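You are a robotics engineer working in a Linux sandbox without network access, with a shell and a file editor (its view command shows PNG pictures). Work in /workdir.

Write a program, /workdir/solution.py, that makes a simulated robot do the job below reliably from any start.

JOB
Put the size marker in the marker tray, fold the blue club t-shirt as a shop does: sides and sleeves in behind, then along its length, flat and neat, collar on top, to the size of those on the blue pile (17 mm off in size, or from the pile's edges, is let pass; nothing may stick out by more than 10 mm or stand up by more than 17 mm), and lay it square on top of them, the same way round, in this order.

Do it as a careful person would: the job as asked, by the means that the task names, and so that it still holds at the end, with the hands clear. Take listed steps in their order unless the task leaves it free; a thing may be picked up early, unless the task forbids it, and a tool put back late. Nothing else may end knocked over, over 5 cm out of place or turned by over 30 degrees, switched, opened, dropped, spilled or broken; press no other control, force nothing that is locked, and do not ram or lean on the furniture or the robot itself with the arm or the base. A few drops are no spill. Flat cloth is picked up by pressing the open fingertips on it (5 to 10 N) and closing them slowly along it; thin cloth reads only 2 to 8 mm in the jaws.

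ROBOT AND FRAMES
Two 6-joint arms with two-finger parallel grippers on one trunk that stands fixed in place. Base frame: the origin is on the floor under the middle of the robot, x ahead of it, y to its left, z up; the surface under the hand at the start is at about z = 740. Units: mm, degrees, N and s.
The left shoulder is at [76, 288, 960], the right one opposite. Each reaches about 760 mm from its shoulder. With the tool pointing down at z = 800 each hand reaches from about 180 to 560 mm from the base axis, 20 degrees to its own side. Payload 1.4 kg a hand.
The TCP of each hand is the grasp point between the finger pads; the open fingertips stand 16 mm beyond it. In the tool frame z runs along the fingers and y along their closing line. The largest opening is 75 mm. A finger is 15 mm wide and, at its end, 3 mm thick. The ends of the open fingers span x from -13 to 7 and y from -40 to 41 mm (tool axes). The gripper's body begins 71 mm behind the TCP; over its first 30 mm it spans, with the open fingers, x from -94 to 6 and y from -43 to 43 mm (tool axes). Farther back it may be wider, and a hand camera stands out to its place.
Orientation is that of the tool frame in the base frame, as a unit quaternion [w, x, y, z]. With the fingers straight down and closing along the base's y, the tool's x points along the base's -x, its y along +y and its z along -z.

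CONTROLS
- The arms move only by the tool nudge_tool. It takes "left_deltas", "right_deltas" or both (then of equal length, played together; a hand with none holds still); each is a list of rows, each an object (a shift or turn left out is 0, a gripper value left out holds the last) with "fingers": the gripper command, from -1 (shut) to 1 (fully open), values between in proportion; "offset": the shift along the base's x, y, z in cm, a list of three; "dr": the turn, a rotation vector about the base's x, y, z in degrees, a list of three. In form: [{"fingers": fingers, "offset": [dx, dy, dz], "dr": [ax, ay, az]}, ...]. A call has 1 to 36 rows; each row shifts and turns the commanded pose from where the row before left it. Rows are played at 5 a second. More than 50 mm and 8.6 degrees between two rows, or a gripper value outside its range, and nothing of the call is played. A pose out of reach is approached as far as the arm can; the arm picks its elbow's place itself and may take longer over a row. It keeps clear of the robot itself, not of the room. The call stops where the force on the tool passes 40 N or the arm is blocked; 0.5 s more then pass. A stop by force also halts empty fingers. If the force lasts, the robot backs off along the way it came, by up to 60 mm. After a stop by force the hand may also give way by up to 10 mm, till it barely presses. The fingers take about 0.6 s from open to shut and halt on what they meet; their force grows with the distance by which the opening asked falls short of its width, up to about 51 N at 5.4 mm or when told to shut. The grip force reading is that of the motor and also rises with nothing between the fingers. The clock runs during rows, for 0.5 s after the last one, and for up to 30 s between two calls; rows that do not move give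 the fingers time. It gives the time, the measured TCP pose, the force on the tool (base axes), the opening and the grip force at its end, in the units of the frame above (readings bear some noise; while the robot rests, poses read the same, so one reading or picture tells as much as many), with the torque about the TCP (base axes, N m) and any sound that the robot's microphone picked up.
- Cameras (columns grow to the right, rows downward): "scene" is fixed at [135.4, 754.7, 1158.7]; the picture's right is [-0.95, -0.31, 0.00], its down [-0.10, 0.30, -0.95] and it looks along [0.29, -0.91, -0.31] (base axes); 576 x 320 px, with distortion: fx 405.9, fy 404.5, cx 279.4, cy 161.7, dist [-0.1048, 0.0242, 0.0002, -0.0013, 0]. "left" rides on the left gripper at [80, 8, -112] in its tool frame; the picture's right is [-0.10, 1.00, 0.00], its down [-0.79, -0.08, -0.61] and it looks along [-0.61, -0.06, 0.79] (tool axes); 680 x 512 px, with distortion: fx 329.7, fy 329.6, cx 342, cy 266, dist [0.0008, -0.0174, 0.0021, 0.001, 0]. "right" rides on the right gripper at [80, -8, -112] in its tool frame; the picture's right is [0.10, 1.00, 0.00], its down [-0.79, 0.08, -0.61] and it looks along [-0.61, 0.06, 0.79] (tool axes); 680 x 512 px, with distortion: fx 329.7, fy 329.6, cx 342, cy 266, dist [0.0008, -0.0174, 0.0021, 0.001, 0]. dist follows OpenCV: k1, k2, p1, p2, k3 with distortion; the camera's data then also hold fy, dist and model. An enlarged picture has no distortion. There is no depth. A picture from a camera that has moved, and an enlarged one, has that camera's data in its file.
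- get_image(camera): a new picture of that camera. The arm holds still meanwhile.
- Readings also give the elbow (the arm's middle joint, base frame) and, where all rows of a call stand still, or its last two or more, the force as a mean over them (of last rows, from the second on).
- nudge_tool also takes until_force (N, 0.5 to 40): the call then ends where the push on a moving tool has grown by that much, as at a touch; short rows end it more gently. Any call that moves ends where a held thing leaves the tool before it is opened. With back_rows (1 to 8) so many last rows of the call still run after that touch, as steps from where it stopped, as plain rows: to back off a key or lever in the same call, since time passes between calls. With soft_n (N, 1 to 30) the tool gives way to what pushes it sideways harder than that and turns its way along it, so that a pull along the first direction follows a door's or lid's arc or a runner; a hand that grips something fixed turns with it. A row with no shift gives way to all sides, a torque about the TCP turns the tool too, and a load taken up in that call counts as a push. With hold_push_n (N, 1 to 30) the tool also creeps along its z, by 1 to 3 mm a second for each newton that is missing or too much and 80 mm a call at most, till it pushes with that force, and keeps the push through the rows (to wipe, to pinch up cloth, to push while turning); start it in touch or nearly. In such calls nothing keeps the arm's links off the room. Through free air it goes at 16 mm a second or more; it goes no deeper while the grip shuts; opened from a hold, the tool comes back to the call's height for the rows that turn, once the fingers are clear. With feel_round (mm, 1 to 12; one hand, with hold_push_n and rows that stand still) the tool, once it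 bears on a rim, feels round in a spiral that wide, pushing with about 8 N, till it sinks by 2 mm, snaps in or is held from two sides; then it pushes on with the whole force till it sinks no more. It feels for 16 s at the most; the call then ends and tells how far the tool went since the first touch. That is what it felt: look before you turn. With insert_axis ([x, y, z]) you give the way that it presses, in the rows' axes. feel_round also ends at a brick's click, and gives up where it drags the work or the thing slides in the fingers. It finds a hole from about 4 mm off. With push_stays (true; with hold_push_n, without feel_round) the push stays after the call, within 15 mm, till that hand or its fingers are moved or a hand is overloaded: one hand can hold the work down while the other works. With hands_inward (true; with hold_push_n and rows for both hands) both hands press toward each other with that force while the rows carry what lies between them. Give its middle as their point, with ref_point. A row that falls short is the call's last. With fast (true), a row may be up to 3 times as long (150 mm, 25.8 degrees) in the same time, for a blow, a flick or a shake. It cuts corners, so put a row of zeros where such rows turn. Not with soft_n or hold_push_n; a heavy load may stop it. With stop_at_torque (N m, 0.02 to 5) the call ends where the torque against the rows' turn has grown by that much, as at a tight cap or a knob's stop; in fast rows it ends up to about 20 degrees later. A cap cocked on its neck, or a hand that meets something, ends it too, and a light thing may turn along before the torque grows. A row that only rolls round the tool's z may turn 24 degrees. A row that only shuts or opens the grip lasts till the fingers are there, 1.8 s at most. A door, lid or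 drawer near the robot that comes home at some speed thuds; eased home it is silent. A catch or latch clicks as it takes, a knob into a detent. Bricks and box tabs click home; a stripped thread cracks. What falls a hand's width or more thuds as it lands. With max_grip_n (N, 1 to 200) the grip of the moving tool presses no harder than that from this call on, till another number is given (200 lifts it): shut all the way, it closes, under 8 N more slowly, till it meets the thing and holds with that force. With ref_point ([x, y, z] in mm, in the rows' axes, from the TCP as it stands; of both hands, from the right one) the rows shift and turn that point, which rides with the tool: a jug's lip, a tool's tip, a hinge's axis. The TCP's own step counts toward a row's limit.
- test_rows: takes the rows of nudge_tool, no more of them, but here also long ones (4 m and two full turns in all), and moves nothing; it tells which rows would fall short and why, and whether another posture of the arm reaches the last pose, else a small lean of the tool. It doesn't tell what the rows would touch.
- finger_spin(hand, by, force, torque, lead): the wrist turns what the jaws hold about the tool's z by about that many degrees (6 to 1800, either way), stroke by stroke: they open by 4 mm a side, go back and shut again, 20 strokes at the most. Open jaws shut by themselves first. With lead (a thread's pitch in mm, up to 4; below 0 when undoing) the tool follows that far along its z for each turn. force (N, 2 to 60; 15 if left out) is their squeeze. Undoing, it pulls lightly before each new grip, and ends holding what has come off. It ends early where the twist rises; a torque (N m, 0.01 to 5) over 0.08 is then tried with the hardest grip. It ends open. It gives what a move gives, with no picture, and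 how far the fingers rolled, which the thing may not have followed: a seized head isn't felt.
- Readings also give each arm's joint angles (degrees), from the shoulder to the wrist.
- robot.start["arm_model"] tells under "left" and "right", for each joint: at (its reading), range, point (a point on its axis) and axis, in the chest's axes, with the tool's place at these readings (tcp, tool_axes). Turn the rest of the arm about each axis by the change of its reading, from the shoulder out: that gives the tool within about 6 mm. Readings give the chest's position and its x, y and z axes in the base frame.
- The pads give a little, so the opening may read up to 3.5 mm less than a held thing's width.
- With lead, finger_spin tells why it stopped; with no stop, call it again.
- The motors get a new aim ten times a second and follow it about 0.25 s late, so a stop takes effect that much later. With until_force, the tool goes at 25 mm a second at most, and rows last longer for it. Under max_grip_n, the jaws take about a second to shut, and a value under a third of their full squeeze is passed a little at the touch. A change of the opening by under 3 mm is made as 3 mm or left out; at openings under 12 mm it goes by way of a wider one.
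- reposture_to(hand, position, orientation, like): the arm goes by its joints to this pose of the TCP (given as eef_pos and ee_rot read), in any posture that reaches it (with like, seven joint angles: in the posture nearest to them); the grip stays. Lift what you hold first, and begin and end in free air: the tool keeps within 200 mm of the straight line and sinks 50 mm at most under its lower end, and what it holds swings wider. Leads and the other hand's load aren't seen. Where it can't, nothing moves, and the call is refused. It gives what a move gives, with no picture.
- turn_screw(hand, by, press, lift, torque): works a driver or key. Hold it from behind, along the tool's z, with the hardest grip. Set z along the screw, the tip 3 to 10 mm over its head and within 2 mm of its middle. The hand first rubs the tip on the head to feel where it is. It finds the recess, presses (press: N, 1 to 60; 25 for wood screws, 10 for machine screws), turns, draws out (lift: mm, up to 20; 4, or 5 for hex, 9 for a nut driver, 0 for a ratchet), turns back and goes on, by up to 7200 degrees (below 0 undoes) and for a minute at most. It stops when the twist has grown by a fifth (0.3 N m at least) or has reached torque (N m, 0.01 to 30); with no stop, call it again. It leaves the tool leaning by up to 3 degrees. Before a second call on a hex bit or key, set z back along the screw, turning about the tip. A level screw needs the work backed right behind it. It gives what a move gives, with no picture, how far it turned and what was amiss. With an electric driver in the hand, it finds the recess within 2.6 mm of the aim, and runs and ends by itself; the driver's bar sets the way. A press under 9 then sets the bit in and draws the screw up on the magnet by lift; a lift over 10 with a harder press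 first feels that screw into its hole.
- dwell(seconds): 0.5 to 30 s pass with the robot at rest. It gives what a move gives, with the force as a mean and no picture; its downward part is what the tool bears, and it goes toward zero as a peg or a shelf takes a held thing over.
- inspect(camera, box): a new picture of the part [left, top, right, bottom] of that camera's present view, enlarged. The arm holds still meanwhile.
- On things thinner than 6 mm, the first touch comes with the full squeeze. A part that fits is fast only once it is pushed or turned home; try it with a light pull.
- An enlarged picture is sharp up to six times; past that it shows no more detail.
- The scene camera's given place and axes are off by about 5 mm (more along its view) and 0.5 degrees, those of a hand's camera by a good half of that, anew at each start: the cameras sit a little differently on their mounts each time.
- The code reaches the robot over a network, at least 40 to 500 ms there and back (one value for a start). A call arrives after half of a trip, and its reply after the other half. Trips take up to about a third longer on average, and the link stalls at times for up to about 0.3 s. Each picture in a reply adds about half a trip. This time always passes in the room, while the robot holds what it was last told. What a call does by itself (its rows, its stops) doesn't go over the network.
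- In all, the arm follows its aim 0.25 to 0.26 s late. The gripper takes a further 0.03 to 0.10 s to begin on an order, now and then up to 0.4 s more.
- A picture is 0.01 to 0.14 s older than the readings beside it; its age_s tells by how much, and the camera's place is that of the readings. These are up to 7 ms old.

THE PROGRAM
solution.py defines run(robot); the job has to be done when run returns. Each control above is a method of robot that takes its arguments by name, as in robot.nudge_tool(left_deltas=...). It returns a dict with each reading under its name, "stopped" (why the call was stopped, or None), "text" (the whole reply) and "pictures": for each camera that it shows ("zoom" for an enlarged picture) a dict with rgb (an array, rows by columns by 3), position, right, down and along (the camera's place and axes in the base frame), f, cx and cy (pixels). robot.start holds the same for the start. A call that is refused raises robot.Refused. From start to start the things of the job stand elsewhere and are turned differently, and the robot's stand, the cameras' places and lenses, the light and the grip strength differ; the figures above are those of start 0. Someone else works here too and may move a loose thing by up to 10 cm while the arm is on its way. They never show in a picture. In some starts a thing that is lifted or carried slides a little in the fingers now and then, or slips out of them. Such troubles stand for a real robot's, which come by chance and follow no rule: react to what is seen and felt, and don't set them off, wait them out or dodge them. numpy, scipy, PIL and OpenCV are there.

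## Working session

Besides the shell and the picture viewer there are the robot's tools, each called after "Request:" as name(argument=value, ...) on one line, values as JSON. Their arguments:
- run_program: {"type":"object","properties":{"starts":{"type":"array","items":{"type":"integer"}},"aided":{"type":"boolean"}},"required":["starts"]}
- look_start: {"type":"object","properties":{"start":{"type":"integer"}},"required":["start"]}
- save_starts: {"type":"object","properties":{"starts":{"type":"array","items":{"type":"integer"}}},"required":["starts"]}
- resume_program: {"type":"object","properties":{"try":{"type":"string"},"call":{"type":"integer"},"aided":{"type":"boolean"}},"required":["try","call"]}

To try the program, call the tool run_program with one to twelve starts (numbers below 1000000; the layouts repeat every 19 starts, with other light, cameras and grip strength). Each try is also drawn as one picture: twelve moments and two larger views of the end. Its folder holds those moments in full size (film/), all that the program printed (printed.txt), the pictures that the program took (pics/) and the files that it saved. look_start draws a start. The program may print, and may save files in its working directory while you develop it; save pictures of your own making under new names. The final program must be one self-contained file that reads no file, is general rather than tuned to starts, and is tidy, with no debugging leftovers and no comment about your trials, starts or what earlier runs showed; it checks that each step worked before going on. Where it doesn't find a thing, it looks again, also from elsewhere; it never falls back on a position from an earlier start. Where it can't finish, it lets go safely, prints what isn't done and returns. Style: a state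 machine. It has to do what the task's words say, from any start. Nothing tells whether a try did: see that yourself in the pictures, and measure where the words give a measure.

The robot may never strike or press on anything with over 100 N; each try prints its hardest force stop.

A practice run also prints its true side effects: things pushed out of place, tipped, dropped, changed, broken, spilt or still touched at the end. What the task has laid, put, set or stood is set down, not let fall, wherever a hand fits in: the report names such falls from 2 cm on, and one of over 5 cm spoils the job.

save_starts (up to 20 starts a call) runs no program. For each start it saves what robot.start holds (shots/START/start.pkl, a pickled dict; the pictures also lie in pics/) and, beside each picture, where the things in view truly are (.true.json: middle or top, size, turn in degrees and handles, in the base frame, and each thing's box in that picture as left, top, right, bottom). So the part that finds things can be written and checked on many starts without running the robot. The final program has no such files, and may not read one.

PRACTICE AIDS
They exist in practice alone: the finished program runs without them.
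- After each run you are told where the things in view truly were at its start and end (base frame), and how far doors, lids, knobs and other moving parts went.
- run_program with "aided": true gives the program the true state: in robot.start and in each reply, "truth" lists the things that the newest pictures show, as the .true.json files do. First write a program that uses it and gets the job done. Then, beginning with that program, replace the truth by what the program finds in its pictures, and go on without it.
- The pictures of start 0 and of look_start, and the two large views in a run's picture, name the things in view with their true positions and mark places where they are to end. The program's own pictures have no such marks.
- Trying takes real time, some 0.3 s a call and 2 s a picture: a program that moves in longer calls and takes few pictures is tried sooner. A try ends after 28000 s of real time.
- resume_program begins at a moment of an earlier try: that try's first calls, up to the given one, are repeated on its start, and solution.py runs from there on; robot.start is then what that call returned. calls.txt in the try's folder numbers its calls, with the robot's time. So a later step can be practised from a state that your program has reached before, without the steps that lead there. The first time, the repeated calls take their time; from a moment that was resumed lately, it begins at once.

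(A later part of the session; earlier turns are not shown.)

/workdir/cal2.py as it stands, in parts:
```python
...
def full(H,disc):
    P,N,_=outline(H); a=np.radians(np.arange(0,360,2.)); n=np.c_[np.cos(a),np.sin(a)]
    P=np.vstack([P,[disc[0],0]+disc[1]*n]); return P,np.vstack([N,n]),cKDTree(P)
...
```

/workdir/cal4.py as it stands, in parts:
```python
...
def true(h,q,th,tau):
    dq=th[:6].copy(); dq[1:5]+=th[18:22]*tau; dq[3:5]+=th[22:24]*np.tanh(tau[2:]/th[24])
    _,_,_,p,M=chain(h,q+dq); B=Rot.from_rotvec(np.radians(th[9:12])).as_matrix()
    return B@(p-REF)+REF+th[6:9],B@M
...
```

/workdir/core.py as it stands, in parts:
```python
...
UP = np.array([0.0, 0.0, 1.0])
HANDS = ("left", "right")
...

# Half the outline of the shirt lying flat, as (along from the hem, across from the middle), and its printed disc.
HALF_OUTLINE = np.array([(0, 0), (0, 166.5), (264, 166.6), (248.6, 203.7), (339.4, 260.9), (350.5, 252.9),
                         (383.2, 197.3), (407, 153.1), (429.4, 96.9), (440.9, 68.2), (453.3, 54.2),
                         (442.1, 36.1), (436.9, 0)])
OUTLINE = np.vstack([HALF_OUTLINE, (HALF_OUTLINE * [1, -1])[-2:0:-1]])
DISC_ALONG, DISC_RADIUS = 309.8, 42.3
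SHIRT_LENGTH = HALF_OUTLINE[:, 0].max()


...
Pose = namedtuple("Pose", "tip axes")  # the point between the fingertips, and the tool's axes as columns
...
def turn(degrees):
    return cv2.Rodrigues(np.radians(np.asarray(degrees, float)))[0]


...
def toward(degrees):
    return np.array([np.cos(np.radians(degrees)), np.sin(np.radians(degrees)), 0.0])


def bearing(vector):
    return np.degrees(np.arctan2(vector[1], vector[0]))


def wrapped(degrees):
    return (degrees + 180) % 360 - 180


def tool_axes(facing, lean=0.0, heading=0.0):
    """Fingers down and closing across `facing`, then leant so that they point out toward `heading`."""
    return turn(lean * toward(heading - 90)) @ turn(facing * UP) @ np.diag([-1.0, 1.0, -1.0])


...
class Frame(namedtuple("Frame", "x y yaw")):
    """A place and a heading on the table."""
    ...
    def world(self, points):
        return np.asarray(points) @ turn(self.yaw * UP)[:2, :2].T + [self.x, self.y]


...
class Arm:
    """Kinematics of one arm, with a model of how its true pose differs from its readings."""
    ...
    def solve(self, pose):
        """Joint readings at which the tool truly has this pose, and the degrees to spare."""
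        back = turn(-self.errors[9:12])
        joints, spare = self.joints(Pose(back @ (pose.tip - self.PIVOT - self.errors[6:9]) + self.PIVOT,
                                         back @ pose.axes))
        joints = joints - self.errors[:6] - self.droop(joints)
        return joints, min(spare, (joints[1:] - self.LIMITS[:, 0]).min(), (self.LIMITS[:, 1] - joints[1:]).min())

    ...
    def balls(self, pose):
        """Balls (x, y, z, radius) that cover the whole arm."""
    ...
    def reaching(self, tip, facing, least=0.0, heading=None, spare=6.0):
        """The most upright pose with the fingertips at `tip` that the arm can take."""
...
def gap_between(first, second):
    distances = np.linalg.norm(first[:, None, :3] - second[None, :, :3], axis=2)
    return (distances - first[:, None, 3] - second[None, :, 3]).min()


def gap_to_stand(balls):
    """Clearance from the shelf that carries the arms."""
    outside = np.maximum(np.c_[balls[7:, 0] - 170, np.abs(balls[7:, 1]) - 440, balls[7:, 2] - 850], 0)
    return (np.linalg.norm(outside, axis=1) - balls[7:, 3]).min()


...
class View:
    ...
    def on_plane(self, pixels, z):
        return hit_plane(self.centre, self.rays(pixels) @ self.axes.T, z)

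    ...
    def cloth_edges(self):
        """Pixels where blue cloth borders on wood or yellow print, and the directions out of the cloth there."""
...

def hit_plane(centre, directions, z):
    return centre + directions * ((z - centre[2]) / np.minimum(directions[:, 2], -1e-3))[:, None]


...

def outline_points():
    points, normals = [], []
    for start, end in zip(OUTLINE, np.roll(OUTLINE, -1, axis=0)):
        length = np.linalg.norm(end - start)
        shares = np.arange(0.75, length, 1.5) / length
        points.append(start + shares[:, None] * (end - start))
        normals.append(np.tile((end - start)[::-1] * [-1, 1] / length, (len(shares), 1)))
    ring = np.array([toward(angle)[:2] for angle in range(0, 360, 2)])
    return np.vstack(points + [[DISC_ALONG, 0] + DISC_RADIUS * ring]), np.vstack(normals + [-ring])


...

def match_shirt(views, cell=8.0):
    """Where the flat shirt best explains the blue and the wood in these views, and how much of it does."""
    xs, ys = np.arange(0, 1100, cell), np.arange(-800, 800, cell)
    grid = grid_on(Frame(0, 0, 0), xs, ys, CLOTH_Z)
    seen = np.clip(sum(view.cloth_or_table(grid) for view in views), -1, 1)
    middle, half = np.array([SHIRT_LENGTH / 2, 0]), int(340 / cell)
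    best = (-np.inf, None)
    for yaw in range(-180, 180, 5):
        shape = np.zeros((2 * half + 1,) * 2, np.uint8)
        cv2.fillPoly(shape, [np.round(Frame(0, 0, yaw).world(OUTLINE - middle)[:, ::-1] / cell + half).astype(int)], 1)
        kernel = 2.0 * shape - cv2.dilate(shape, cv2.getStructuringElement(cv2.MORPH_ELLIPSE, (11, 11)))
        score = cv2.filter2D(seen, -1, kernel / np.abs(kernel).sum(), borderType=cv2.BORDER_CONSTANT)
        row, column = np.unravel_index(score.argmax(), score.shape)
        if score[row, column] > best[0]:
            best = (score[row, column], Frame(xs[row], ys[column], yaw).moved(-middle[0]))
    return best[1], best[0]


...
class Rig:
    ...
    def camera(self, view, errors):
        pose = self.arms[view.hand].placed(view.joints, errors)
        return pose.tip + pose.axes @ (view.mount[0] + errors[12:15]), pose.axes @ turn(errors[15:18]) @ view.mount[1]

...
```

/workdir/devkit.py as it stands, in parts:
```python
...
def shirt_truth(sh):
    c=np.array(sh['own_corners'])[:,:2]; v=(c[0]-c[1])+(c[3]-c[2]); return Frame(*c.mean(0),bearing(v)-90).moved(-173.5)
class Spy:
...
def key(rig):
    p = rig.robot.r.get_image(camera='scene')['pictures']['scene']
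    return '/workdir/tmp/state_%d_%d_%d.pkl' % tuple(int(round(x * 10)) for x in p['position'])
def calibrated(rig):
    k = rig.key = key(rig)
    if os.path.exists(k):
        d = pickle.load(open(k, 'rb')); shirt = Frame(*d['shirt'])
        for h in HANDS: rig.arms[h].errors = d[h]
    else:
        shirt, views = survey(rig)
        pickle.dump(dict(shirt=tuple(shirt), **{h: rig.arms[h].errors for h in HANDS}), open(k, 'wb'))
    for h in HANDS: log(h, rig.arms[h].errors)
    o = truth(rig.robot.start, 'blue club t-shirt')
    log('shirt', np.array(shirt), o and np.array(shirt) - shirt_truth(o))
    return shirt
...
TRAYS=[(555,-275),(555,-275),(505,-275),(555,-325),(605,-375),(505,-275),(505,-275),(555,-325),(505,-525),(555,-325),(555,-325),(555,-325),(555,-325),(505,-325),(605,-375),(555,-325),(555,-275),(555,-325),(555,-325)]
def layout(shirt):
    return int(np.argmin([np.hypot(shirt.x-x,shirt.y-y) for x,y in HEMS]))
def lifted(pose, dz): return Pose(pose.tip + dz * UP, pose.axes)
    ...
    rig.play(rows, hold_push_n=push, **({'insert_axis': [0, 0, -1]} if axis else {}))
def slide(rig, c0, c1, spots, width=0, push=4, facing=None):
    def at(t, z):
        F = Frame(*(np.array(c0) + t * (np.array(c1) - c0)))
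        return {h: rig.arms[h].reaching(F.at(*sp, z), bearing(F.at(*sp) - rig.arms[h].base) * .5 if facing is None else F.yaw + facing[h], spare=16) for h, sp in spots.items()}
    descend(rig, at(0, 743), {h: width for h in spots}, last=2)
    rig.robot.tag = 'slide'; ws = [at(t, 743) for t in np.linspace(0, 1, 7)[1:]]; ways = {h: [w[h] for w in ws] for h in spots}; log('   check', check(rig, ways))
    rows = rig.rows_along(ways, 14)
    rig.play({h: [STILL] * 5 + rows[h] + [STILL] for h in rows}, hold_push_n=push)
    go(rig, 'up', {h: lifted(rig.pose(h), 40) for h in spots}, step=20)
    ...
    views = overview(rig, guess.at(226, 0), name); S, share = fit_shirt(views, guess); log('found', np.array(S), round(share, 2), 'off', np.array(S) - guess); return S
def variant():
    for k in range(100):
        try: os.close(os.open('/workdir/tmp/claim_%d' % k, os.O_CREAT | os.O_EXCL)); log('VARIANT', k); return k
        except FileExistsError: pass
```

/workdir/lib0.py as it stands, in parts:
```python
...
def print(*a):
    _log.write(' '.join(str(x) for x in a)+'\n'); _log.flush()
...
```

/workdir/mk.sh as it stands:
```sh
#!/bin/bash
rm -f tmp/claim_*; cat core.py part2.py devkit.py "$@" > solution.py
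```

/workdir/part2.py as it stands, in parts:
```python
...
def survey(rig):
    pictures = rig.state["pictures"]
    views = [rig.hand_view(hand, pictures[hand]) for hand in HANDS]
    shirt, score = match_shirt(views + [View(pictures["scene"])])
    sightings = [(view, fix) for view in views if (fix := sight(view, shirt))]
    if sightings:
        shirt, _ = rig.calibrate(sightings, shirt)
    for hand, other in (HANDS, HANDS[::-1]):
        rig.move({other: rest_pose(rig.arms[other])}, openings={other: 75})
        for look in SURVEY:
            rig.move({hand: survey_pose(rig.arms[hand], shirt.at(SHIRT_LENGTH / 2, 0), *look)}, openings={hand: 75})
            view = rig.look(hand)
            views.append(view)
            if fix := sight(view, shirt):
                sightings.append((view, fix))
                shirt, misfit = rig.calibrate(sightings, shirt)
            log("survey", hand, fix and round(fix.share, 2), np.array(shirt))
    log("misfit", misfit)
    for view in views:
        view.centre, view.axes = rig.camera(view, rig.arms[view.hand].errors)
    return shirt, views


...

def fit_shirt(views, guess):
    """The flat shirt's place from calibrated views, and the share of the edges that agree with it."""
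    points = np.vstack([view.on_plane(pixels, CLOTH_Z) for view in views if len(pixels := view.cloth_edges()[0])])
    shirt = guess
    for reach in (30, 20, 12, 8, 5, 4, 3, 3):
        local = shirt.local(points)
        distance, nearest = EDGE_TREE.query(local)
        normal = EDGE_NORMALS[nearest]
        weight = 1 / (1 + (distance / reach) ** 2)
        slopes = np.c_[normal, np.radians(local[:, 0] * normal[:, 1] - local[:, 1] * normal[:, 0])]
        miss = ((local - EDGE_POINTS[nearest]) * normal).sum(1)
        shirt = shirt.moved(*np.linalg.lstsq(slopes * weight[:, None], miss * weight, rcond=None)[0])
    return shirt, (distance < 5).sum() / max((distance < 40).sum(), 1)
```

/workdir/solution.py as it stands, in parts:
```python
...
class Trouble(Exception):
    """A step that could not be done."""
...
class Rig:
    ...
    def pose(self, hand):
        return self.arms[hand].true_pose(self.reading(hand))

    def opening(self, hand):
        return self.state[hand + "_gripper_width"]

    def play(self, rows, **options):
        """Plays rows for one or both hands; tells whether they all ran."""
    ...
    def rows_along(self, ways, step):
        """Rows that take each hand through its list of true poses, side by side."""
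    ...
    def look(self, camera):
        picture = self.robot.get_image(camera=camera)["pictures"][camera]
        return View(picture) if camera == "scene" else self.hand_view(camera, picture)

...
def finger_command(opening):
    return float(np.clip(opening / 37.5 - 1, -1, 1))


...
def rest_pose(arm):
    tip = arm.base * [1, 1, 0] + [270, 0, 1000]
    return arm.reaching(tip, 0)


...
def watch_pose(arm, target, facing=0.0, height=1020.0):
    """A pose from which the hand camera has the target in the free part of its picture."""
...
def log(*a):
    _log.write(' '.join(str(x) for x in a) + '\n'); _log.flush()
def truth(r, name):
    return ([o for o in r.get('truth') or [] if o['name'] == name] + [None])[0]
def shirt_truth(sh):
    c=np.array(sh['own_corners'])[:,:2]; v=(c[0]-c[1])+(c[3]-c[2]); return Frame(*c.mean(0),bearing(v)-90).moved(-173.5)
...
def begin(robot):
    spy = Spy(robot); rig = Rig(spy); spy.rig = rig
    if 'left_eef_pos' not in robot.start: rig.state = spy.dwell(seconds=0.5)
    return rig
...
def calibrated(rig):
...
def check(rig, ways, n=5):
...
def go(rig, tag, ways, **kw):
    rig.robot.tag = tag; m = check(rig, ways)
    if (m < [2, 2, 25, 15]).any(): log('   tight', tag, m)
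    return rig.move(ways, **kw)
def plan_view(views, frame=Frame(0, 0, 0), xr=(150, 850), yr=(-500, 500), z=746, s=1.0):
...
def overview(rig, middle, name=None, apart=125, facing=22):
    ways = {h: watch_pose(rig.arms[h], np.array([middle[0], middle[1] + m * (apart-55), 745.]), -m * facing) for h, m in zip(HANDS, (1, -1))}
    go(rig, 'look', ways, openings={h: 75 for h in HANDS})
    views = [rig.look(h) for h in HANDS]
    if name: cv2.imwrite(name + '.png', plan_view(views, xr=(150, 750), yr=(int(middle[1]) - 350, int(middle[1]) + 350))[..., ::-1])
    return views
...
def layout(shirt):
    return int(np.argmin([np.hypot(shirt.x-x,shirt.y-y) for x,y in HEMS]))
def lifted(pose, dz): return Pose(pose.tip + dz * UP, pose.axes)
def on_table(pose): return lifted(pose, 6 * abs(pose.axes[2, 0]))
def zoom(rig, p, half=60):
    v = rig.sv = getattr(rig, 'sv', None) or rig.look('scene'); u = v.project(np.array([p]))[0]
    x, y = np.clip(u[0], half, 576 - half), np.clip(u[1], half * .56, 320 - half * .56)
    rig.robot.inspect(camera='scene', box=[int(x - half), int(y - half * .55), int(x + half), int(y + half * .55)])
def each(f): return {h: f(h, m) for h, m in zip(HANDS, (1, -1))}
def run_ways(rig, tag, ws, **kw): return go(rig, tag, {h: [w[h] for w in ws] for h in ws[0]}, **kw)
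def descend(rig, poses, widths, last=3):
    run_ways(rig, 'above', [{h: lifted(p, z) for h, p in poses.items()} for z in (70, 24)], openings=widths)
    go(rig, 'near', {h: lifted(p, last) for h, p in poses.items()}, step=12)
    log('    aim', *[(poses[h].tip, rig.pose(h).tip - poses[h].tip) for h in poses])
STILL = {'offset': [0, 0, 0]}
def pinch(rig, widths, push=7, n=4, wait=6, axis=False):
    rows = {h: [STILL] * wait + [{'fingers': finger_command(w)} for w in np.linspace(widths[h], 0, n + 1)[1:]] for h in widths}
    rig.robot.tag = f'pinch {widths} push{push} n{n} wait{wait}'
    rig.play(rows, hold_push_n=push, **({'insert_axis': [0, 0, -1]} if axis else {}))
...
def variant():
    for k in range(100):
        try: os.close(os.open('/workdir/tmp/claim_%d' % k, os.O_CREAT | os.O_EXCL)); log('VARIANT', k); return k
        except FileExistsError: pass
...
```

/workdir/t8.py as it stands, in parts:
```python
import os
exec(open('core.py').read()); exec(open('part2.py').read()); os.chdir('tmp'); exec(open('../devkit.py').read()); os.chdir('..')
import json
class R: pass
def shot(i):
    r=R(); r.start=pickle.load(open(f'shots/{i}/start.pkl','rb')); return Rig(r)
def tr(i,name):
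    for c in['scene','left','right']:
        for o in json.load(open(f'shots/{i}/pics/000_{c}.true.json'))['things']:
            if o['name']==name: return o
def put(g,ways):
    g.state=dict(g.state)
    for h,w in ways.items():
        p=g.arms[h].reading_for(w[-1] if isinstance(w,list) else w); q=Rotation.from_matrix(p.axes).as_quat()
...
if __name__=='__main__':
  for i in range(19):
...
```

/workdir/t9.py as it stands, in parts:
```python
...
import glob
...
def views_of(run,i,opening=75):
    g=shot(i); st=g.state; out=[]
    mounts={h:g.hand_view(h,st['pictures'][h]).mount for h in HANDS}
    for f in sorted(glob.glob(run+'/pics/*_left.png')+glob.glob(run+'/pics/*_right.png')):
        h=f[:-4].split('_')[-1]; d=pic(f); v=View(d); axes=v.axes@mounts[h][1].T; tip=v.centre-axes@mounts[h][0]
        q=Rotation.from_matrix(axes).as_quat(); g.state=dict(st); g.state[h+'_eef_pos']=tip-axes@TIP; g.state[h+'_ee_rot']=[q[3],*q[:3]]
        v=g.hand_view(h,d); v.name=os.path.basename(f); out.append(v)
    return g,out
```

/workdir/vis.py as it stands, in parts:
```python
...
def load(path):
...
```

```bash
cd /workdir && python3 - <<'E'
exec(open('/workdir/t9.py').read())
print(tr(0,'folded club t-shirt')); print(tr(0,'size marker')); print(tr(0,'marker tray')); print(tr(0,'tray'))
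A=Arm((60,-300,960))
for i in range(19):
    L=[o for c in['scene','left','right'] for o in json.load(open(f'shots/{i}/pics/000_{c}.true.json'))['things'] if o['name']=='folded club t-shirt']
    o=max(L,key=lambda o:o['centre'][2]); k=[k for k in o if 'turn' in k or 'yaw' in k][0]
    P=Frame(*o['centre'][:2],o[k]+90)
    row=[]
    for f in (90,-90):
      for lean in (-20,-10,0,15):
        p=Pose(P.at(-100,0,815),tool_axes(P.yaw+f,lean,P.yaw)); row.append(int(A.solve(p)[1]))
    top=[int(A.solve(Pose(P.at(105,0,1040),tool_axes(P.yaw+f,lean,P.yaw)))[1]) for f in (90,-90) for lean in (0,15,30)]
    print(i,np.array(P),'wall gap',int(P.y-95-(TRAYS[i][1]-175)),'near r',int(np.linalg.norm((P.at(-100,0)-A.base)[:2])),row,top)
E
```

```text
{'name': 'folded club t-shirt', 'centre': [330.0, -278.0, 792.0], 'size': [189.0, 229.0, 21.0], 'yaw': -88.0, 'tilt': 0, 'foot_top_z': [782.0, 802.0], 'box': [281, 153, 366, 183]}
{'name': 'size marker', 'centre': [284.0, -279.0, 812.0], 'size': [60.0, 38.0, 20.0], 'yaw': -88.0, 'tilt': 0, 'foot_top_z': [802.0, 822.0], 'box': [333, 154, 350, 168]}
{'name': 'marker tray', 'centre': [555.0, -275.0, 748.0], 'size': [120.0, 90.0, 16.0], 'yaw': -90.0, 'tilt': 0, 'foot_top_z': [740.0, 756.0], 'box': [225, 162, 268, 183]}
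{'name': 'tray', 'top': [555.0, -275.0, 744.0], 'size': [112.0, 82.0], 'yaw': -90.0}
0 [ 330. -278.    2.] wall gap 77 near r 171 [31, 33, 25, 13, 31, 32, 24, 11] [-14, 10, 31, -13, 10, 32]
1 [ 347. -270.   14.] wall gap 85 near r 190 [28, 28, 26, 13, 30, 38, 30, 17] [-16, 9, 28, -19, 8, 31]
2 [ 299. -260.   -2.] wall gap 95 near r 145 [33, 29, 22, 12, 26, 25, 17, 7] [-10, 10, 30, -8, 11, 26]
3 [ 337. -256.   -2.] wall gap 149 near r 183 [31, 37, 29, 17, 25, 24, 24, 11] [-17, 9, 31, -14, 10, 26]
4 [ 373. -299.    3.] wall gap 156 near r 213 [28, 34, 32, 18, 28, 38, 33, 19] [-34, 7, 32, -36, 7, 31]
5 [ 300. -297.    3.] wall gap 58 near r 140 [32, 26, 18, 8, 32, 27, 19, 9] [-9, 11, 31, -9, 11, 31]
6 [ 301. -289.   -7.] wall gap 66 near r 143 [33, 29, 21, 11, 28, 25, 17, 7] [-9, 10, 30, -8, 11, 28]
7 [ 340. -211.   -5.] wall gap 194 near r 205 [31, 40, 36, 25, 12, 8, 5, -1] [-23, 6, 28, -14, 9, 15]
8 [ 324. -559.    0.] wall gap 46 near r 306 [-13, -19, -24, -33, 26, 35, 42, 51] [-40, -4, -6, -75, -23, 16]
9 [ 342. -259.    5.] wall gap 146 near r 185 [30, 36, 28, 15, 30, 34, 26, 13] [-17, 9, 32, -16, 9, 32]
10 [ 348. -297.   -6.] wall gap 108 near r 189 [30, 38, 29, 17, 29, 30, 26, 13] [-18, 8, 31, -16, 9, 29]
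11 [ 345. -302.   10.] wall gap 103 near r 187 [25, 25, 25, 12, 31, 38, 30, 18] [-15, 10, 26, -18, 8, 31]
12 [ 346. -291.  -15.] wall gap 114 near r 192 [31, 40, 32, 21, 18, 16, 14, 10] [-19, 8, 30, -14, 10, 21]
13 [ 296. -257.    0.] wall gap 148 near r 142 [33, 29, 21, 12, 27, 25, 17, 6] [-9, 10, 30, -8, 11, 27]
14 [ 393. -393.   -6.] wall gap 62 near r 247 [25, 24, 24, 23, 26, 36, 42, 28] [-53, 3, 25, -61, 0, 29]
15 [ 327. -315.    2.] wall gap 90 near r 168 [31, 31, 23, 10, 31, 33, 25, 13] [-12, 10, 31, -13, 10, 31]
16 [ 319. -234.    0.] wall gap 121 near r 172 [32, 35, 28, 17, 22, 20, 19, 9] [-14, 9, 30, -11, 11, 23]
17 [ 334. -285.    8.] wall gap 120 near r 174 [31, 33, 24, 11, 31, 34, 26, 14] [-13, 10, 31, -14, 9, 31]
18 [ 346. -286.   12.] wall gap 119 near r 188 [27, 26, 26, 12, 31, 38, 30, 17] [-15, 10, 27, -18, 8, 31]
```

```bash
cd /workdir && cat > t10.py <<'E'
exec(open('/workdir/t9.py').read())
A={"left": Arm((60, 300, 960)), "right": Arm((60, -300, 960))}
def ev(P):
    B={h:A[h].balls(P[h]) for h in P}
    return [int(A[h].solve(P[h])[1]) for h in P]+[int(gap_between(*B.values())),int(min(gap_to_stand(b) for b in B.values()))]
def press(F,spots,facing):
    out={}
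    for h in HANDS:
        p=F.at(*spots[h]); f=F.yaw+facing[h]; b=bearing(p-A[h].base)
        out[h]=A[h].reaching(p,f,heading=f if abs(wrapped(f-b))<90 else f+180,spare=10)
    return out
for x in (430,470):
 for y in (30,100):
  for yaw in (5,15,30):
    F=Frame(x,y,yaw); s=ev(press(F,{'left':(130,-30),'right':(-130,30)},{'left':-40,'right':-20}))
    out=[]
    for lean in (15,25,35):
      r=[]
      for d,z,t in ((0,743,0),(60,985,25),(-170,755,0)):
        P={h:Pose(F.at(d,m*80,z),turn(t*toward(yaw-90))@tool_axes(yaw-m*90,lean,yaw-m*90)) for h,m in zip(HANDS,(1,-1))}
        r.append(ev(P))
      out.append(r)
    print(x,y,yaw,'slide',s,'\n    ',*out,sep=' ')
E
python3 t10.py
```

```text
430 30 5 slide [17, 42, 27, 33] 
     [[57, 48, 26, 161], [38, 33, 26, 282], [38, 47, 26, 34]] [[58, 54, 68, 154], [45, 41, 68, 275], [30, 39, 68, 30]] [[55, 52, 113, 147], [52, 47, 113, 266], [22, 33, 113, 13]]
430 30 15 slide [19, 44, 48, 29] 
     [[61, 42, 26, 147], [38, 31, 26, 275], [42, 47, 26, 22]] [[61, 42, 68, 135], [47, 35, 68, 264], [31, 42, 68, 18]] [[53, 39, 113, 123], [56, 38, 113, 251], [22, 39, 113, 2]]
430 30 30 slide [10, 47, 55, 35] 
     [[65, 29, 26, 128], [35, 23, 26, 266], [51, 30, 26, -1]] [[53, 25, 68, 109], [47, 21, 68, 252], [39, 24, 68, -11]] [[44, 20, 113, 91], [59, 18, 113, 234], [28, 17, 113, -17]]
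430 100 5 slide [12, 30, -1, 33] 
     [[51, 42, 26, 157], [39, 25, 26, 259], [28, 61, 26, 34]] [[47, 53, 68, 151], [44, 37, 68, 274], [22, 52, 68, 31]] [[43, 56, 113, 144], [42, 47, 113, 267], [17, 43, 113, 18]]
430 100 15 slide [11, 33, 20, 29] 
     [[62, 35, 26, 143], [40, 17, 26, 246], [30, 60, 26, 22]] [[56, 43, 68, 131], [47, 29, 68, 263], [21, 53, 68, 18]] [[50, 48, 113, 119], [52, 37, 113, 251], [13, 47, 113, 5]]
430 100 30 slide [19, 37, 60, 35] 
     [[56, 16, 26, 124], [38, -14, 26, 207], [37, 40, 26, -1]] [[47, 20, 68, 105], [48, -10, 68, 209], [26, 35, 68, -11]] [[39, 20, 113, 86], [58, -10, 113, 209], [16, 30, 113, -17]]
470 30 5 slide [17, 37, 14, 71] 
     [[50, 41, 26, 197], [34, 28, 26, 270], [46, 54, 26, 63]] [[56, 48, 68, 191], [42, 36, 68, 282], [38, 47, 68, 52]] [[54, 49, 113, 185], [49, 42, 113, 289], [31, 42, 113, 38]]
470 30 15 slide [19, 39, 36, 67] 
     [[55, 34, 26, 183], [35, 21, 26, 258], [49, 50, 26, 58]] [[66, 38, 68, 172], [45, 28, 68, 267], [39, 46, 68, 42]] [[58, 37, 113, 161], [54, 31, 113, 270], [29, 41, 113, 24]]
470 30 30 slide [19, 42, 46, 74] 
     [[61, 19, 26, 164], [33, -12, 26, 215], [58, 27, 26, 37]] [[64, 15, 68, 146], [46, -15, 68, 217], [45, 21, 68, 28]] [[54, 7, 113, 129], [58, -21, 113, 216], [34, 14, 113, 14]]
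470 100 5 slide [10, 21, 0, 71] 
     [[49, 26, 26, 181], [36, -11, 26, 207], [36, 60, 26, 60]] [[46, 40, 68, 189], [41, 21, 68, 252], [31, 59, 68, 50]] [[42, 50, 113, 183], [41, 34, 113, 269], [27, 51, 113, 38]]
470 100 15 slide [19, 27, 28, 67] 
     [[57, 9, 26, 154], [38, -22, 26, 206], [37, 58, 26, 54]] [[58, 24, 68, 169], [45, -8, 68, 210], [29, 56, 68, 39]] [[55, 32, 113, 158], [51, 14, 113, 241], [22, 54, 113, 21]]
470 100 30 slide [17, 31, 50, 74] 
     [[63, -28, 26, 129], [37, -43, 26, 204], [44, 36, 26, 37]] [[58, -26, 68, 134], [48, -41, 68, 206], [33, 31, 68, 28]] [[49, -27, 113, 124], [58, -42, 113, 206], [23, 26, 113, 9]]
```

```bash
cd /workdir && python3 - <<'E'
s=open('core.py').read()
s=s.replace('''# Half the outline of the shirt lying flat, as (along from the hem, across from the middle), and its printed disc.
HALF_OUTLINE = np.array([(0, 0), (0, 166.5), (264, 166.6), (248.6, 203.7), (339.4, 260.9), (350.5, 252.9),
                         (383.2, 197.3), (407, 153.1), (429.4, 96.9), (440.9, 68.2), (453.3, 54.2),
                         (442.1, 36.1), (436.9, 0)])
OUTLINE = np.vstack([HALF_OUTLINE, (HALF_OUTLINE * [1, -1])[-2:0:-1]])
DISC_ALONG, DISC_RADIUS = 309.8, 42.3
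SHIRT_LENGTH = HALF_OUTLINE[:, 0].max()
''','''# Half the outline of the shirt lying flat, as (toward the collar, to the left) from its middle, and its printed disc.
HEM = -226.0
HALF_OUTLINE = np.array([(HEM, 0), (HEM, 166.5), (38, 166.6), (22.6, 203.7), (113.4, 260.9), (124.5, 252.9),
                         (157.2, 197.3), (181, 153.1), (203.4, 96.9), (214.9, 68.2), (227.3, 54.2),
                         (216.1, 36.1), (210.9, 0)])
OUTLINE = np.vstack([HALF_OUTLINE, (HALF_OUTLINE * [1, -1])[-2:0:-1]])
DISC_ALONG, DISC_RADIUS = 83.8, 42.3
''')
old=s[s.index("def outline_points"):s.index("def match_shirt")]
new='''Shirt = namedtuple("Shirt", "frame folds")  # each fold: the bearing of its outward normal, its distance from the middle


def visible_edges(folds=()):
    """Points on the edges that the shirt shows from above, their outward normals, and the fold they lie on or -1."""
    corners = [(corner, -1) for corner in OUTLINE]
    for index, (angle, distance) in enumerate(folds):
        kept = []
        for (start, owner), (end, _) in zip(corners, corners[1:] + corners[:1]):
            before, after = start @ toward(angle)[:2] - distance, end @ toward(angle)[:2] - distance
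            if before <= 0:
                kept.append((start, owner))
            if (before <= 0) != (after <= 0):
                kept.append((start + before / (before - after) * (end - start), index if before <= 0 else owner))
        corners = kept
    ring = np.array([toward(angle)[:2] for angle in range(0, 360, 2)])
    points, normals, owners = [[DISC_ALONG, 0] + DISC_RADIUS * ring], [-ring], [np.full(len(ring), -1)]
    for (start, owner), (end, _) in zip(corners, corners[1:] + corners[:1]):
        length = np.linalg.norm(end - start) + 1e-9
        shares = np.arange(0.75, length, 1.5) / length
        points.append(start + shares[:, None] * (end - start))
        normals.append(np.tile((end - start)[::-1] * [-1, 1] / length, (len(shares), 1)))
        owners.append(np.full(len(shares), owner))
    return np.vstack(points), np.vstack(normals), np.concatenate(owners)


EDGE_POINTS, EDGE_NORMALS, _ = visible_edges()
EDGE_TREE = cKDTree(EDGE_POINTS)


'''
s=s.replace(old,new)
s=s.replace("middle, half = np.array([SHIRT_LENGTH / 2, 0]), int(340 / cell)","half = int(340 / cell)").replace("world(OUTLINE - middle)","world(OUTLINE)").replace("Frame(xs[row], ys[column], yaw).moved(-middle[0])","Frame(xs[row], ys[column], yaw)")
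s=s.replace('''def hit_plane(''','''def edges_on(view, z):
    """The cloth's edges in a view as points at height z, with their outward normals."""
    pixels, normals = view.cloth_edges()
    if not len(pixels):
        return np.zeros((0, 2)), np.zeros((0, 2))
    points = view.on_plane(pixels, z)[:, :2]
    along = view.on_plane(pixels + normals[:, ::-1] * [1, -1], z)[:, :2] - points
    normals = along[:, ::-1] * [1, -1]
    return points, normals / (np.linalg.norm(normals, axis=1)[:, None] + 1e-9)


def hit_plane(''',1)
open('core.py','w').write(s)
s=open('part2.py').read()
s=s.replace("shirt.at(SHIRT_LENGTH / 2, 0)","shirt.at(0, 0)")
old=s[s.index("def fit_shirt"):]
new='''def fit_shirt(edges, shirt, doubt=(100, 100, 30), fold_doubt=(10, 40)):
    """Moves the shirt and its folds onto the edges seen; also gives each edge point's distance from the result."""
    points, normals = edges
    frame, folds = shirt.frame, np.array(shirt.folds, float).reshape(-1, 2)
    prior = 12 / np.r_[doubt, np.tile(fold_doubt, len(folds))]
    moved = np.zeros(len(prior))
    for reach in (30, 20, 14, 10, 7, 5, 4, 3, 3):
        model, outward, owners = visible_edges(folds)
        local = frame.local(points)
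        tree = cKDTree(np.c_[model, 20 * outward])
        distance, nearest = tree.query(np.c_[local, 20 * normals @ turn(frame.yaw * UP)[:2, :2]])
        normal, offset = outward[nearest], local - model[nearest]
        weight = (distance < 4 * reach + 10) / (1 + (offset ** 2).sum(1) / reach ** 2)
        slopes = np.c_[normal, np.radians(local[:, 0] * normal[:, 1] - local[:, 1] * normal[:, 0])]
        for index in range(len(folds)):
            slopes = np.c_[slopes, (owners[nearest] == index)[:, None] * np.c_[slopes[:, 2], np.ones(len(local))]]
        step = np.linalg.lstsq(np.vstack([slopes * weight[:, None], np.diag(prior)]),
                               np.r_[(offset * normal).sum(1) * weight, -prior * moved], rcond=None)[0]
        moved += step
        frame, folds = frame.moved(*step[:3]), folds + step[3:].reshape(-1, 2)
    return Shirt(frame, folds), np.linalg.norm(offset, axis=1)
'''
open('part2.py','w').write(s.replace(old,new))
s=open('devkit.py').read()
s=s.replace(".moved(-173.5)",".moved(226-173.5)").replace("shirt = Frame(*d['shirt'])","shirt = Frame(*d['shirt']).moved(226)").replace("dict(shirt=tuple(shirt)","dict(shirt=tuple(shirt.moved(-226))")
s=s.replace("    return int(np.argmin([np.hypot(shirt.x-x","    shirt=shirt.moved(-226)\n    return int(np.argmin([np.hypot(shirt.x-x")
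s=s[:s.index("def slide(")]+s[s.index("def variant"):]
open('devkit.py','w').write(s)
E
cat > t11.py <<'E'
exec(open('/workdir/t9.py').read())
for i,names in ((0,),(17,),(4,)) and [(0,0),(17,0),(4,0)]:
    g,V=views_of(f'runs/012_start{i}',i)
    p=g.state['pictures']['scene']; d=pickle.load(open('/workdir/tmp/state_%d_%d_%d.pkl' % tuple(int(round(x * 10)) for x in p['position']),'rb'))
    for h in HANDS: g.arms[h].errors=d[h]
    for v in V: v.centre,v.axes=g.camera(v,g.arms[v.hand].errors)
    V=[v for v in V[2:] if v.centre[2]>1090]
    F=Frame(440+50*(i==4),130,80); 
    for k,(folds,z) in enumerate([([],743),([(90,95)],745),([(90,95),(-90,95)],747)]):
        for v in V[2*k:2*k+2]:
            E=edges_on(v,z); G=F if k==0 else Frame(375,F.y,F.yaw)
            t=time.time(); sh,dist=fit_shirt(E,Shirt(G,folds)); print(i,v.name,np.array(sh.frame),sh.folds.ravel(),'share',round((dist<4).sum()/(dist<40).sum(),2),len(dist),round(time.time()-t,2))
        F=sh.frame
E
python3 t11.py
```

```text
0 012_left.png [441.7 151.1  81.5] [] share 0.84 548 0.02
0 013_right.png [446.1 151.1  81.6] [] share 0.79 513 0.01
0 032_left.png [354.8 163.2  85.2] [88.7 89.9] share 0.77 593 0.02
0 033_right.png [357.8 168.6  84.1] [89.  90.4] share 0.73 463 0.02
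0 051_left.png [371.1 159.   85.7] [ 86.8 102.4 -94.5 113.5] share 0.83 583 0.02
0 052_right.png [375.5 165.7  84.1] [ 88.4 102.8 -91.6 114.9] share 0.88 455 0.02
17 010_left.png [448.1 107.9  80.2] [] share 0.83 569 0.02
17 011_right.png [449.7 107.6  79.7] [] share 0.8 541 0.02
17 031_left.png [363.8 126.5  83. ] [88.2 93.5] share 0.85 618 0.02
17 032_right.png [363.3 130.9  81.6] [88.9 92.6] share 0.8 491 0.02
17 050_left.png [379.  118.4  83.1] [ 87.3 106.2 -95.6 107.8] share 0.89 591 0.02
17 051_right.png [379.9 126.   81.5] [ 89.  105.  -92.9 110.1] share 0.87 491 0.02
4 010_left.png [496.8 129.5  79. ] [] share 0.52 637 0.02
4 011_right.png [490.7  93.   79.9] [] share 0.25 568 0.02
4 030_left.png [362.8  80.7  81.1] [90.  98.2] share 0.86 691 0.02
4 031_right.png [364.1  84.   79.8] [88.8 97.4] share 0.81 552 0.02
4 049_left.png [377.8  76.1  81.7] [ 87.9 107.8 -93.3 113.2] share 0.88 611 0.02
4 050_right.png [380.2  84.1  80.9] [ 88.6 108.8 -91.7 111.6] share 0.81 537 0.02
```

```bash
cd /workdir && cat > ops2.py <<'E'
def both_edges(views, z): return tuple(np.vstack(x) for x in zip(*[edges_on(v, z) for v in views]))
def find(rig, guess, z, name=None):
    views = overview(rig, guess.frame.at(0, 0), name); fits = []
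    E = both_edges(views, z); g, _ = fit_shirt(E, guess, fold_doubt=(3, 10))
    for v in views:
        sh, d = fit_shirt(edges_on(v, z), g); fits.append(sh); log('   ', v.hand, np.array(sh.frame), sh.folds.ravel(), round((d < 4).sum() / max((d < 25).sum(), 1), 2), (d < 4).sum())
    sh = Shirt(Frame(*np.mean([f.frame for f in fits], 0)), np.mean([f.folds for f in fits], 0)); log('found', name, np.array(sh.frame), sh.folds.ravel(), 'off', np.array(sh.frame) - guess.frame)
    return sh
def aim(rig, shirt, poses, widths, z=743, hover=70):
    go(rig, 'hover', {h: lifted(p, hover) for h, p in poses.items()}, openings=widths); out = {}
    for h, p in poses.items():
        pts, nor = edges_on(rig.look(h), z); near = np.linalg.norm(pts - p.tip[:2], axis=1) < 130
        sh, d = fit_shirt((pts[near], nor[near]), shirt, doubt=(10, 10, .3), fold_doubt=(.01, .01))
        fix = np.r_[sh.frame.world(shirt.frame.local(p.tip)) - p.tip[:2], 0]; log('    hover', h, fix, near.sum(), (d < 3).sum())
        out[h] = Pose(p.tip + fix * (np.linalg.norm(fix) < 20), p.axes)
    go(rig, 'above', {h: lifted(p, 24) for h, p in out.items()})
    go(rig, 'near', {h: lifted(p, 3) for h, p in out.items()}, step=12)
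    log('    aim', *[(out[h].tip, rig.pose(h).tip - out[h].tip) for h in out])
    return out
def grab(rig, shirt, P, w, z=743, push=7):
    W = {h: w for h in P}
    for k in range(3):
        aim(rig, shirt, P, W, z); pinch(rig, W, push, 3, 6)
        if min(rig.opening(h) for h in P) > 1: return True
        log('MISSED'); rig.play({h: [{'fingers': finger_command(w)}] for h in P})
    raise Trouble('missed')
def slide2(rig, c0, c1, spots, width, facing, push=4, step=12, stretch=0, z0=743):
    def at(t, z):
        F = Frame(*(np.array(c0) + t * (np.array(c1) - c0))); u = np.subtract(spots['left'], spots['right']); u = u / np.linalg.norm(u) * stretch * t / 2
        out = {}
        for h, m in zip(HANDS, (1, -1)):
            p = F.at(*(spots[h] + m * u), z); f = F.yaw + facing[h]; b = bearing(p - rig.arms[h].base)
            out[h] = rig.arms[h].reaching(p, f, heading=f if abs(wrapped(f - b)) < 90 else f + 180, spare=10)
        return out
    descend(rig, at(0, z0), {h: width for h in spots}, last=1)
    rig.robot.tag = 'slide'; ws = [at(t, z0) for t in np.linspace(0, 1, 7)[1:]]; ways = {h: [w[h] for w in ws] for h in spots}; log('   check', check(rig, ways))
    rows = rig.rows_along(ways, step)
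    rig.play({h: [STILL] * 6 + rows[h] + [STILL] for h in rows}, hold_push_n=push)
    log('   slid', *[rig.pose(h).tip - ws[-1][h].tip for h in HANDS])
    go(rig, 'up', {h: lifted(rig.pose(h), 40) for h in spots}, step=20)
def line_poses(rig, F, span, z):
    out = {}
    for h, m in zip(HANDS, (1, -1)):
        f = F.yaw - 180 if h == 'left' else F.yaw; p = F.at(m * span / 2, 0, z)
        for lean in range(0, 60, 3):
            P = Pose(p, tool_axes(f, lean, F.yaw - 90))
            if rig.arms[h].solve(P)[1] > 6: break
        out[h] = P
    return out
def under(rig, shirt, side, W, w=36, h=185, drag=0, pull=8, SL=186, SH=-214, step=18, skew=0):
    F = shirt.frame.moved((SL + SH) / 2, side * W, skew); span = SL - SH
    grab(rig, shirt, line_poses(rig, F, span, 743), w)
    l, r = rig.pose('left').tip, rig.pose('right').tip; F = Frame(*((l + r) / 2)[:2], bearing(l - r)); span = np.linalg.norm(l - r)
    def at(d, z, p=pull): return line_poses(rig, F.moved(0, -side * d), span + p, 743 + z)
    run_ways(rig, 'lift', [at(10, 25), at(70, 85), at(h - 5, h)], step=step + 4)
    run_ways(rig, 'lay', [at(h - 35, h - 20), at(70 - drag * .5, 85), at(20 - drag * .8, 30, pull / 2), at(8 - drag, 10, 0)], step=step)
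    rig.robot.tag = 'open'; rig.play(each(lambda h, m: [{'fingers': finger_command(22)}] * 2))
    run_ways(rig, 'off', [at(-3 - drag, 30, 0), at(-8 - drag, 80, 0)], step=15)
    return Shirt(shirt.frame.moved(0, side * (drag + 10)), list(shirt.folds) + [(side * 90 + skew, W)])
def halve(rig, shirt, w=40, inset=16, S0=0, h=245, pull=6, kind='R', push=7, drag=0):
    (a1, w1), (a2, w2) = shirt.folds[:2]; F = shirt.frame.moved(S0, (w1 - w2) / 2, (a1 + a2) / 2); half = (w1 + w2) / 2 - inset
    def at(d, z, p=pull, t=0):
        if kind == 'E': return each(lambda h, m: rig.arms[h].reaching(F.at(d, m * (half + p / 2), 745 + z), F.yaw, heading=F.yaw))
        return each(lambda h, m: on_table(Pose(F.at(d, m * (half + p / 2), 745 + z), turn(t * toward(F.yaw - 90)) @ tool_axes(F.yaw - m * 90, 30 if m > 0 else 16, F.yaw - m * 90))))
    grab(rig, shirt, at(0, 0, 0), w, 748, push); rig.look('left'); rig.look('right')
    run_ways(rig, 'lift', [at(0, 30), at(20, 120, t=10), at(55, h, t=22)], step=20); rig.look('scene'); rig.look('left'); rig.look('right')
    run_ways(rig, 'lay', [at(15, h - 30, t=20), at(-90, 105, t=8), at(-150 - drag, 35), at(-170 - drag, 12, 0)], step=16); rig.look('scene')
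    rig.robot.tag = 'open'; rig.play(each(lambda h, m: [{'fingers': finger_command(26)}] * 2))
    run_ways(rig, 'off', [at(-178 - drag, 40, 0), at(-180 - drag, 90, 0)], step=15)
    return Shirt(shirt.frame.moved(-175 - drag), list(shirt.folds) + [(180, -S0)])
def carry(rig, shirt, pile, w=44, deep=18, h=240, push=7, tilt=12):
    (a1, w1), (a2, w2), (a3, w3) = shirt.folds; A = rig.arms['right']
    F = shirt.frame.moved(-w3, (w1 - w2) / 2, (a1 + a2) / 2)
    go(rig, 'park', {'left': rest_pose(rig.arms['left'])})
    m = max((90, -90), key=lambda f: min(A.solve(Pose(pile.at(-100, 0, 815), tool_axes(pile.yaw + f, tilt, pile.yaw)))[1], A.solve(Pose(F.at(deep, 0), tool_axes(F.yaw + f)))[1]))
    grab(rig, shirt, {'right': Pose(F.at(deep, 0, 748), tool_axes(F.yaw + m))}, w, 750, push); rig.look('right')
    def at(G, d, z, t): return {'right': Pose(G.at(d, 0, z), tool_axes(G.yaw + m, t, G.yaw))}
    run_ways(rig, 'lift', [at(F, deep + 10, 780, 0), at(F, 110, 880, 10), at(F, 150, 802 + h, 28)], step=20); rig.look('scene')
    run_ways(rig, 'over', [at(pile, 118, 802 + h, 28)], step=18); rig.look('scene'); rig.look('right')
    run_ways(rig, 'lay', [at(pile, 95, 802 + h - 30, 24), at(pile, -20, 905, tilt), at(pile, -85, 840, tilt), at(pile, -114 + 12, 818, tilt)], step=16); rig.look('scene'); rig.look('right')
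    rig.robot.tag = 'open'; rig.play({'right': [{'fingers': finger_command(30)}] * 2})
    run_ways(rig, 'off', [at(pile, -112, 845, tilt), at(pile, -112, 900, 0)], step=15)
def marker_to_tray(rig, marker, tray):
    A = rig.arms['right']; go(rig, 'park', {'left': rest_pose(rig.arms['left'])})
    f = max((90, -90), key=lambda f: A.solve(Pose(marker.at(0, 0, 807), tool_axes(marker.yaw + f, 20, marker.yaw + f)))[1])
    P = Pose(marker.at(0, 0, 808), tool_axes(marker.yaw + f, 20, marker.yaw + f)); descend(rig, {'right': P}, {'right': 62}, last=0)
    rig.play({'right': [{'fingers': -1}]}, max_grip_n=20); Q = Pose(tray.at(0, 0, 751), tool_axes(0, 20, 0))
    go(rig, 'carry', {'right': [lifted(P, 50), lifted(Q, 110), lifted(Q, 25)]}); go(rig, 'set', {'right': Q}, step=12)
    rig.play({'right': [{'fingers': finger_command(58)}]}, max_grip_n=200); go(rig, 'up', {'right': lifted(Q, 90)})
def pile_view(rig, pile, name):
    go(rig, 'look', {'right': watch_pose(rig.arms['right'], pile.at(0, 0, 810), 0, 1040)}, openings={'right': 75}); v = rig.look('right')
    cv2.imwrite(name + '.png', plan_view([v], pile, (-180, 180), (-180, 180), 812, .6)[..., ::-1]); zoom(rig, pile.at(0, 0, 800), 60)
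E
cat > e11.py <<'E'
def run(robot):
    V=variant(); rig=begin(robot); S=calibrated(rig); L=layout(S); edge=TRAYS[L][0]-380; left_edge=TRAYS[L][1]+775; A=rig.arms
    T=shirt_truth(truth(robot.start,'blue club t-shirt'))
    def mine(o): return Frame(*S.world(T.local(o['centre'])),o['yaw']+90+S.yaw-T.yaw)
    go(rig,'rest',{h:rest_pose(A[h]) for h in HANDS})
    things=robot.start['truth']; pile=mine(max([o for o in things if o['name']=='folded club t-shirt'],key=lambda o:o['centre'][2]))
    marker_to_tray(rig,mine(truth(robot.start,'size marker')),mine(truth(robot.start,'marker tray')))
    pile_view(rig,pile,'p0'); go(rig,'rest',{h:rest_pose(A[h]) for h in HANDS})
    goal=Frame(edge+275,min(max(pile.y+95+290,80),left_edge-270),88)
    slide2(rig,S,goal,{'left':np.array((150,100)),'right':np.array((-170,-110))},40,{'left':-40,'right':-20},4,12,8)
    sh=find(rig,Shirt(goal._replace(yaw=83),[]),743,'v1')
    sh=under(rig,sh,1,85,drag=sh.frame.at(0,85)[0]-max(295,edge+70))
    sh=find(rig,sh,745,'v2')
    sh=under(rig,sh,-1,189-9-sh.folds[0][1],h=157,skew=sh.folds[0][0]-90)
    sh=find(rig,sh,747,'v3')
    goal=Frame(max(455,edge+250),60,12)
    slide2(rig,sh.frame,goal,{'left':np.array((130,-30)),'right':np.array((-130,30))},40,{'left':-40,'right':-20},4,12,5,746)
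    sh=find(rig,Shirt(goal._replace(yaw=16),sh.folds),747,'v4')
    sh=halve(rig,sh,**[dict(),dict(w=56,inset=24),dict(w=30,inset=12),dict(kind='E',inset=10,w=34),dict(inset=34,push=10)][V%5])
    sh=find(rig,sh,752,'v5')
    carry(rig,sh,pile,**[dict(),dict(w=70,deep=30),dict(w=36,deep=24)][V%3])
    pile_view(rig,pile,'v6')
E
./mk.sh ops2.py e11.py; python3 -c "import ast;ast.parse(open('solution.py').read())"; python3 -m pyflakes solution.py 2>&1 | head; cat > fake.py <<'E'
# dry run of solution.py against a kinematic stand-in (no cloth): catches typos and tight poses
import sys, os, pickle, json, numpy as np
from scipy.spatial.transform import Rotation
class Fake:
    class Refused(Exception): pass
    def __init__(s, i):
        s.start = pickle.load(open(f'/workdir/shots/{i}/start.pkl', 'rb')); s.st = {k: v for k, v in s.start.items() if k != 'pictures'}; s.st['text'] = ''; s.st['stopped'] = None
        s.start['truth'] = [o for c in ['scene', 'left', 'right'] for o in json.load(open(f'/workdir/shots/{i}/pics/000_{c}.true.json'))['things']]; s.st.pop('truth', None)
    def nudge_tool(s, **kw):
        for h in ('left', 'right'):
            for r in kw.get(h + '_deltas', []):
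                assert np.linalg.norm(r.get('offset', [0])) <= 5 and np.linalg.norm(r.get('dr', [0])) <= 8.6
                s.st[h + '_eef_pos'] = np.add(s.st[h + '_eef_pos'], 10 * np.array(r.get('offset', [0, 0, 0])))
                w, x, y, z = s.st[h + '_ee_rot']; q = (Rotation.from_rotvec(np.radians(r.get('dr', [0, 0, 0]))) * Rotation.from_quat([x, y, z, w])).as_quat(); s.st[h + '_ee_rot'] = [q[3], *q[:3]]
                if 'fingers' in r: s.st[h + '_gripper_width'] = max(3, (r['fingers'] + 1) * 37.5)
        return dict(s.st)
    def dwell(s, **kw): return dict(s.st)
    def get_image(s, camera): return {'pictures': {camera: s.start['pictures'][camera]}}
    def inspect(s, **kw): return {}
os.makedirs('/workdir/tmp/dry', exist_ok=True); os.chdir('/workdir/tmp/dry'); open('log.txt', 'w')
G = {}; exec(open('/workdir/solution.py').read(), G); G['variant'] = lambda: int(sys.argv[2]) if len(sys.argv) > 2 else 0
G['calibrated'] = lambda rig: G['shirt_truth'](G['truth'](rig.robot.start, 'blue club t-shirt'))
G['fit_shirt'] = lambda e, sh, **k: (G['Shirt'](sh.frame, np.array(sh.folds, float).reshape(-1, 2)), np.zeros(5))
for i in map(int, sys.argv[1].split(',')): G['log']('=== layout', i); G['run'](Fake(i))
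E
python3 fake.py 0,2,4,7,8,14,15; grep -E "===|tight|check" tmp/dry/log.txt
```

```text
python3.13: No module named pyflakes
=== layout 0
   check [ 10.   15.  195.1  68.8]
   check [12.9 36.6 30.9 41.2]
   tight up [ 6.  30.2 22.6 55.1]
   tight lift [  7.1  -2.9 120.2  71.4]
=== layout 2
   tight look [  7.1  -0.9 469.6 174.6]
   tight rest [  7.1   2.  478.  190.4]
   tight above [-11.4  15.  160.1  25. ]
   tight near [  7.2  43.1 160.1   2. ]
   check [ 15.8  17.6 170.2   1.6]
   check [11.7 36.6 30.9 41.1]
   tight up [ 6.  30.2 22.6 55.1]
   tight lift [  7.1  -2.9 120.2  71.4]
   tight lay [  7.1  14.9 417.    2.7]
   tight off [  7.1  15.7 420.8   3.8]
   tight look [  7.1  -0.9 426.9  80.3]
=== layout 4
   tight above [ -4.8  14.6 226.2  94.6]
   check [ 12.6  10.4 234.8  93.5]
   check [12.4 33.6 24.  53.8]
   tight up [ 5.8 27.2 19.  73.5]
   tight lift [ 44.3 -18.4  50.3 174.8]
   tight lift [  7.1 -16.2 119.8  91.3]
=== layout 7
   check [ 14.2  14.1 195.   49.6]
   check [13.  31.  30.9 41.2]
   tight up [ 6.  30.2 22.6 55.1]
   tight lift [  7.1  -2.9 120.2  71.4]
=== layout 8Traceback (most recent call last):
  File "/workdir/fake.py", line 24, in <module>
    for i in map(int, sys.argv[1].split(',')): G['log']('=== layout', i); G['run'](Fake(i))
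                                                                          ~~~~~~~~^^^^^^^^^
  File "<string>", line 801, in run
  File "<string>", line 798, in mine
TypeError: 'NoneType' object is not subscriptable
```

```bash
cd /workdir && sed -i 's/at(F, 150, 802 + h, 28)/at(F.moved(0, -50), 125, 802 + h, 32)/; s/at(55, h, t=22)/at(45, h, t=24)/' ops2.py && sed -i 's/goal=Frame(max(455,edge+250),60,12)/goal=Frame(max(450,edge+240),55,15)/' e11.py && ./mk.sh ops2.py e11.py && python3 fake.py 0,1,3,4,6,7,9,10,11,12,13,14,15,16,17,18; grep -E "===|tight" tmp/dry/log.txt | tr '\n' ' ' | sed 's/===/\n/g; s/  */ /g'; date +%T
```

```text
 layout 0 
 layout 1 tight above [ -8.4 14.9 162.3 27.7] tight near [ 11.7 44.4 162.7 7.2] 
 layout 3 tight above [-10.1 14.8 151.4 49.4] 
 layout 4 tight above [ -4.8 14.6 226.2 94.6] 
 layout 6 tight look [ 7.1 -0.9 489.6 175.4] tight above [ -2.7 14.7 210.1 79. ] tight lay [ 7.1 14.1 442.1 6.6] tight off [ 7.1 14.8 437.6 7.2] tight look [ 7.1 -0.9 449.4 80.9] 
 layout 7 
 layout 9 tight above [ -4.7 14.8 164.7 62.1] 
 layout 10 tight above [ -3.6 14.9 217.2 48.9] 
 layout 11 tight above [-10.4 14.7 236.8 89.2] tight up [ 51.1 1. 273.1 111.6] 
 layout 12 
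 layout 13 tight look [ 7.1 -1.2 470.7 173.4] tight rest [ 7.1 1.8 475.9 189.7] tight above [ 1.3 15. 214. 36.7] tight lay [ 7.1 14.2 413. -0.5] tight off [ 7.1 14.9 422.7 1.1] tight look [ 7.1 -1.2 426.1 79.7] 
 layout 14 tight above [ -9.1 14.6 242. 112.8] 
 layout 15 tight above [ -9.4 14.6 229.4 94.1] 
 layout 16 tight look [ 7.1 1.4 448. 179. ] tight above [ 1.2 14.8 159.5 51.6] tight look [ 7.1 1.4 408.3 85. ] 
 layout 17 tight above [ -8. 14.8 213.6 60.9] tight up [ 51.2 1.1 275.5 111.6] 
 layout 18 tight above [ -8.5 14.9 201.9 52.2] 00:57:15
```

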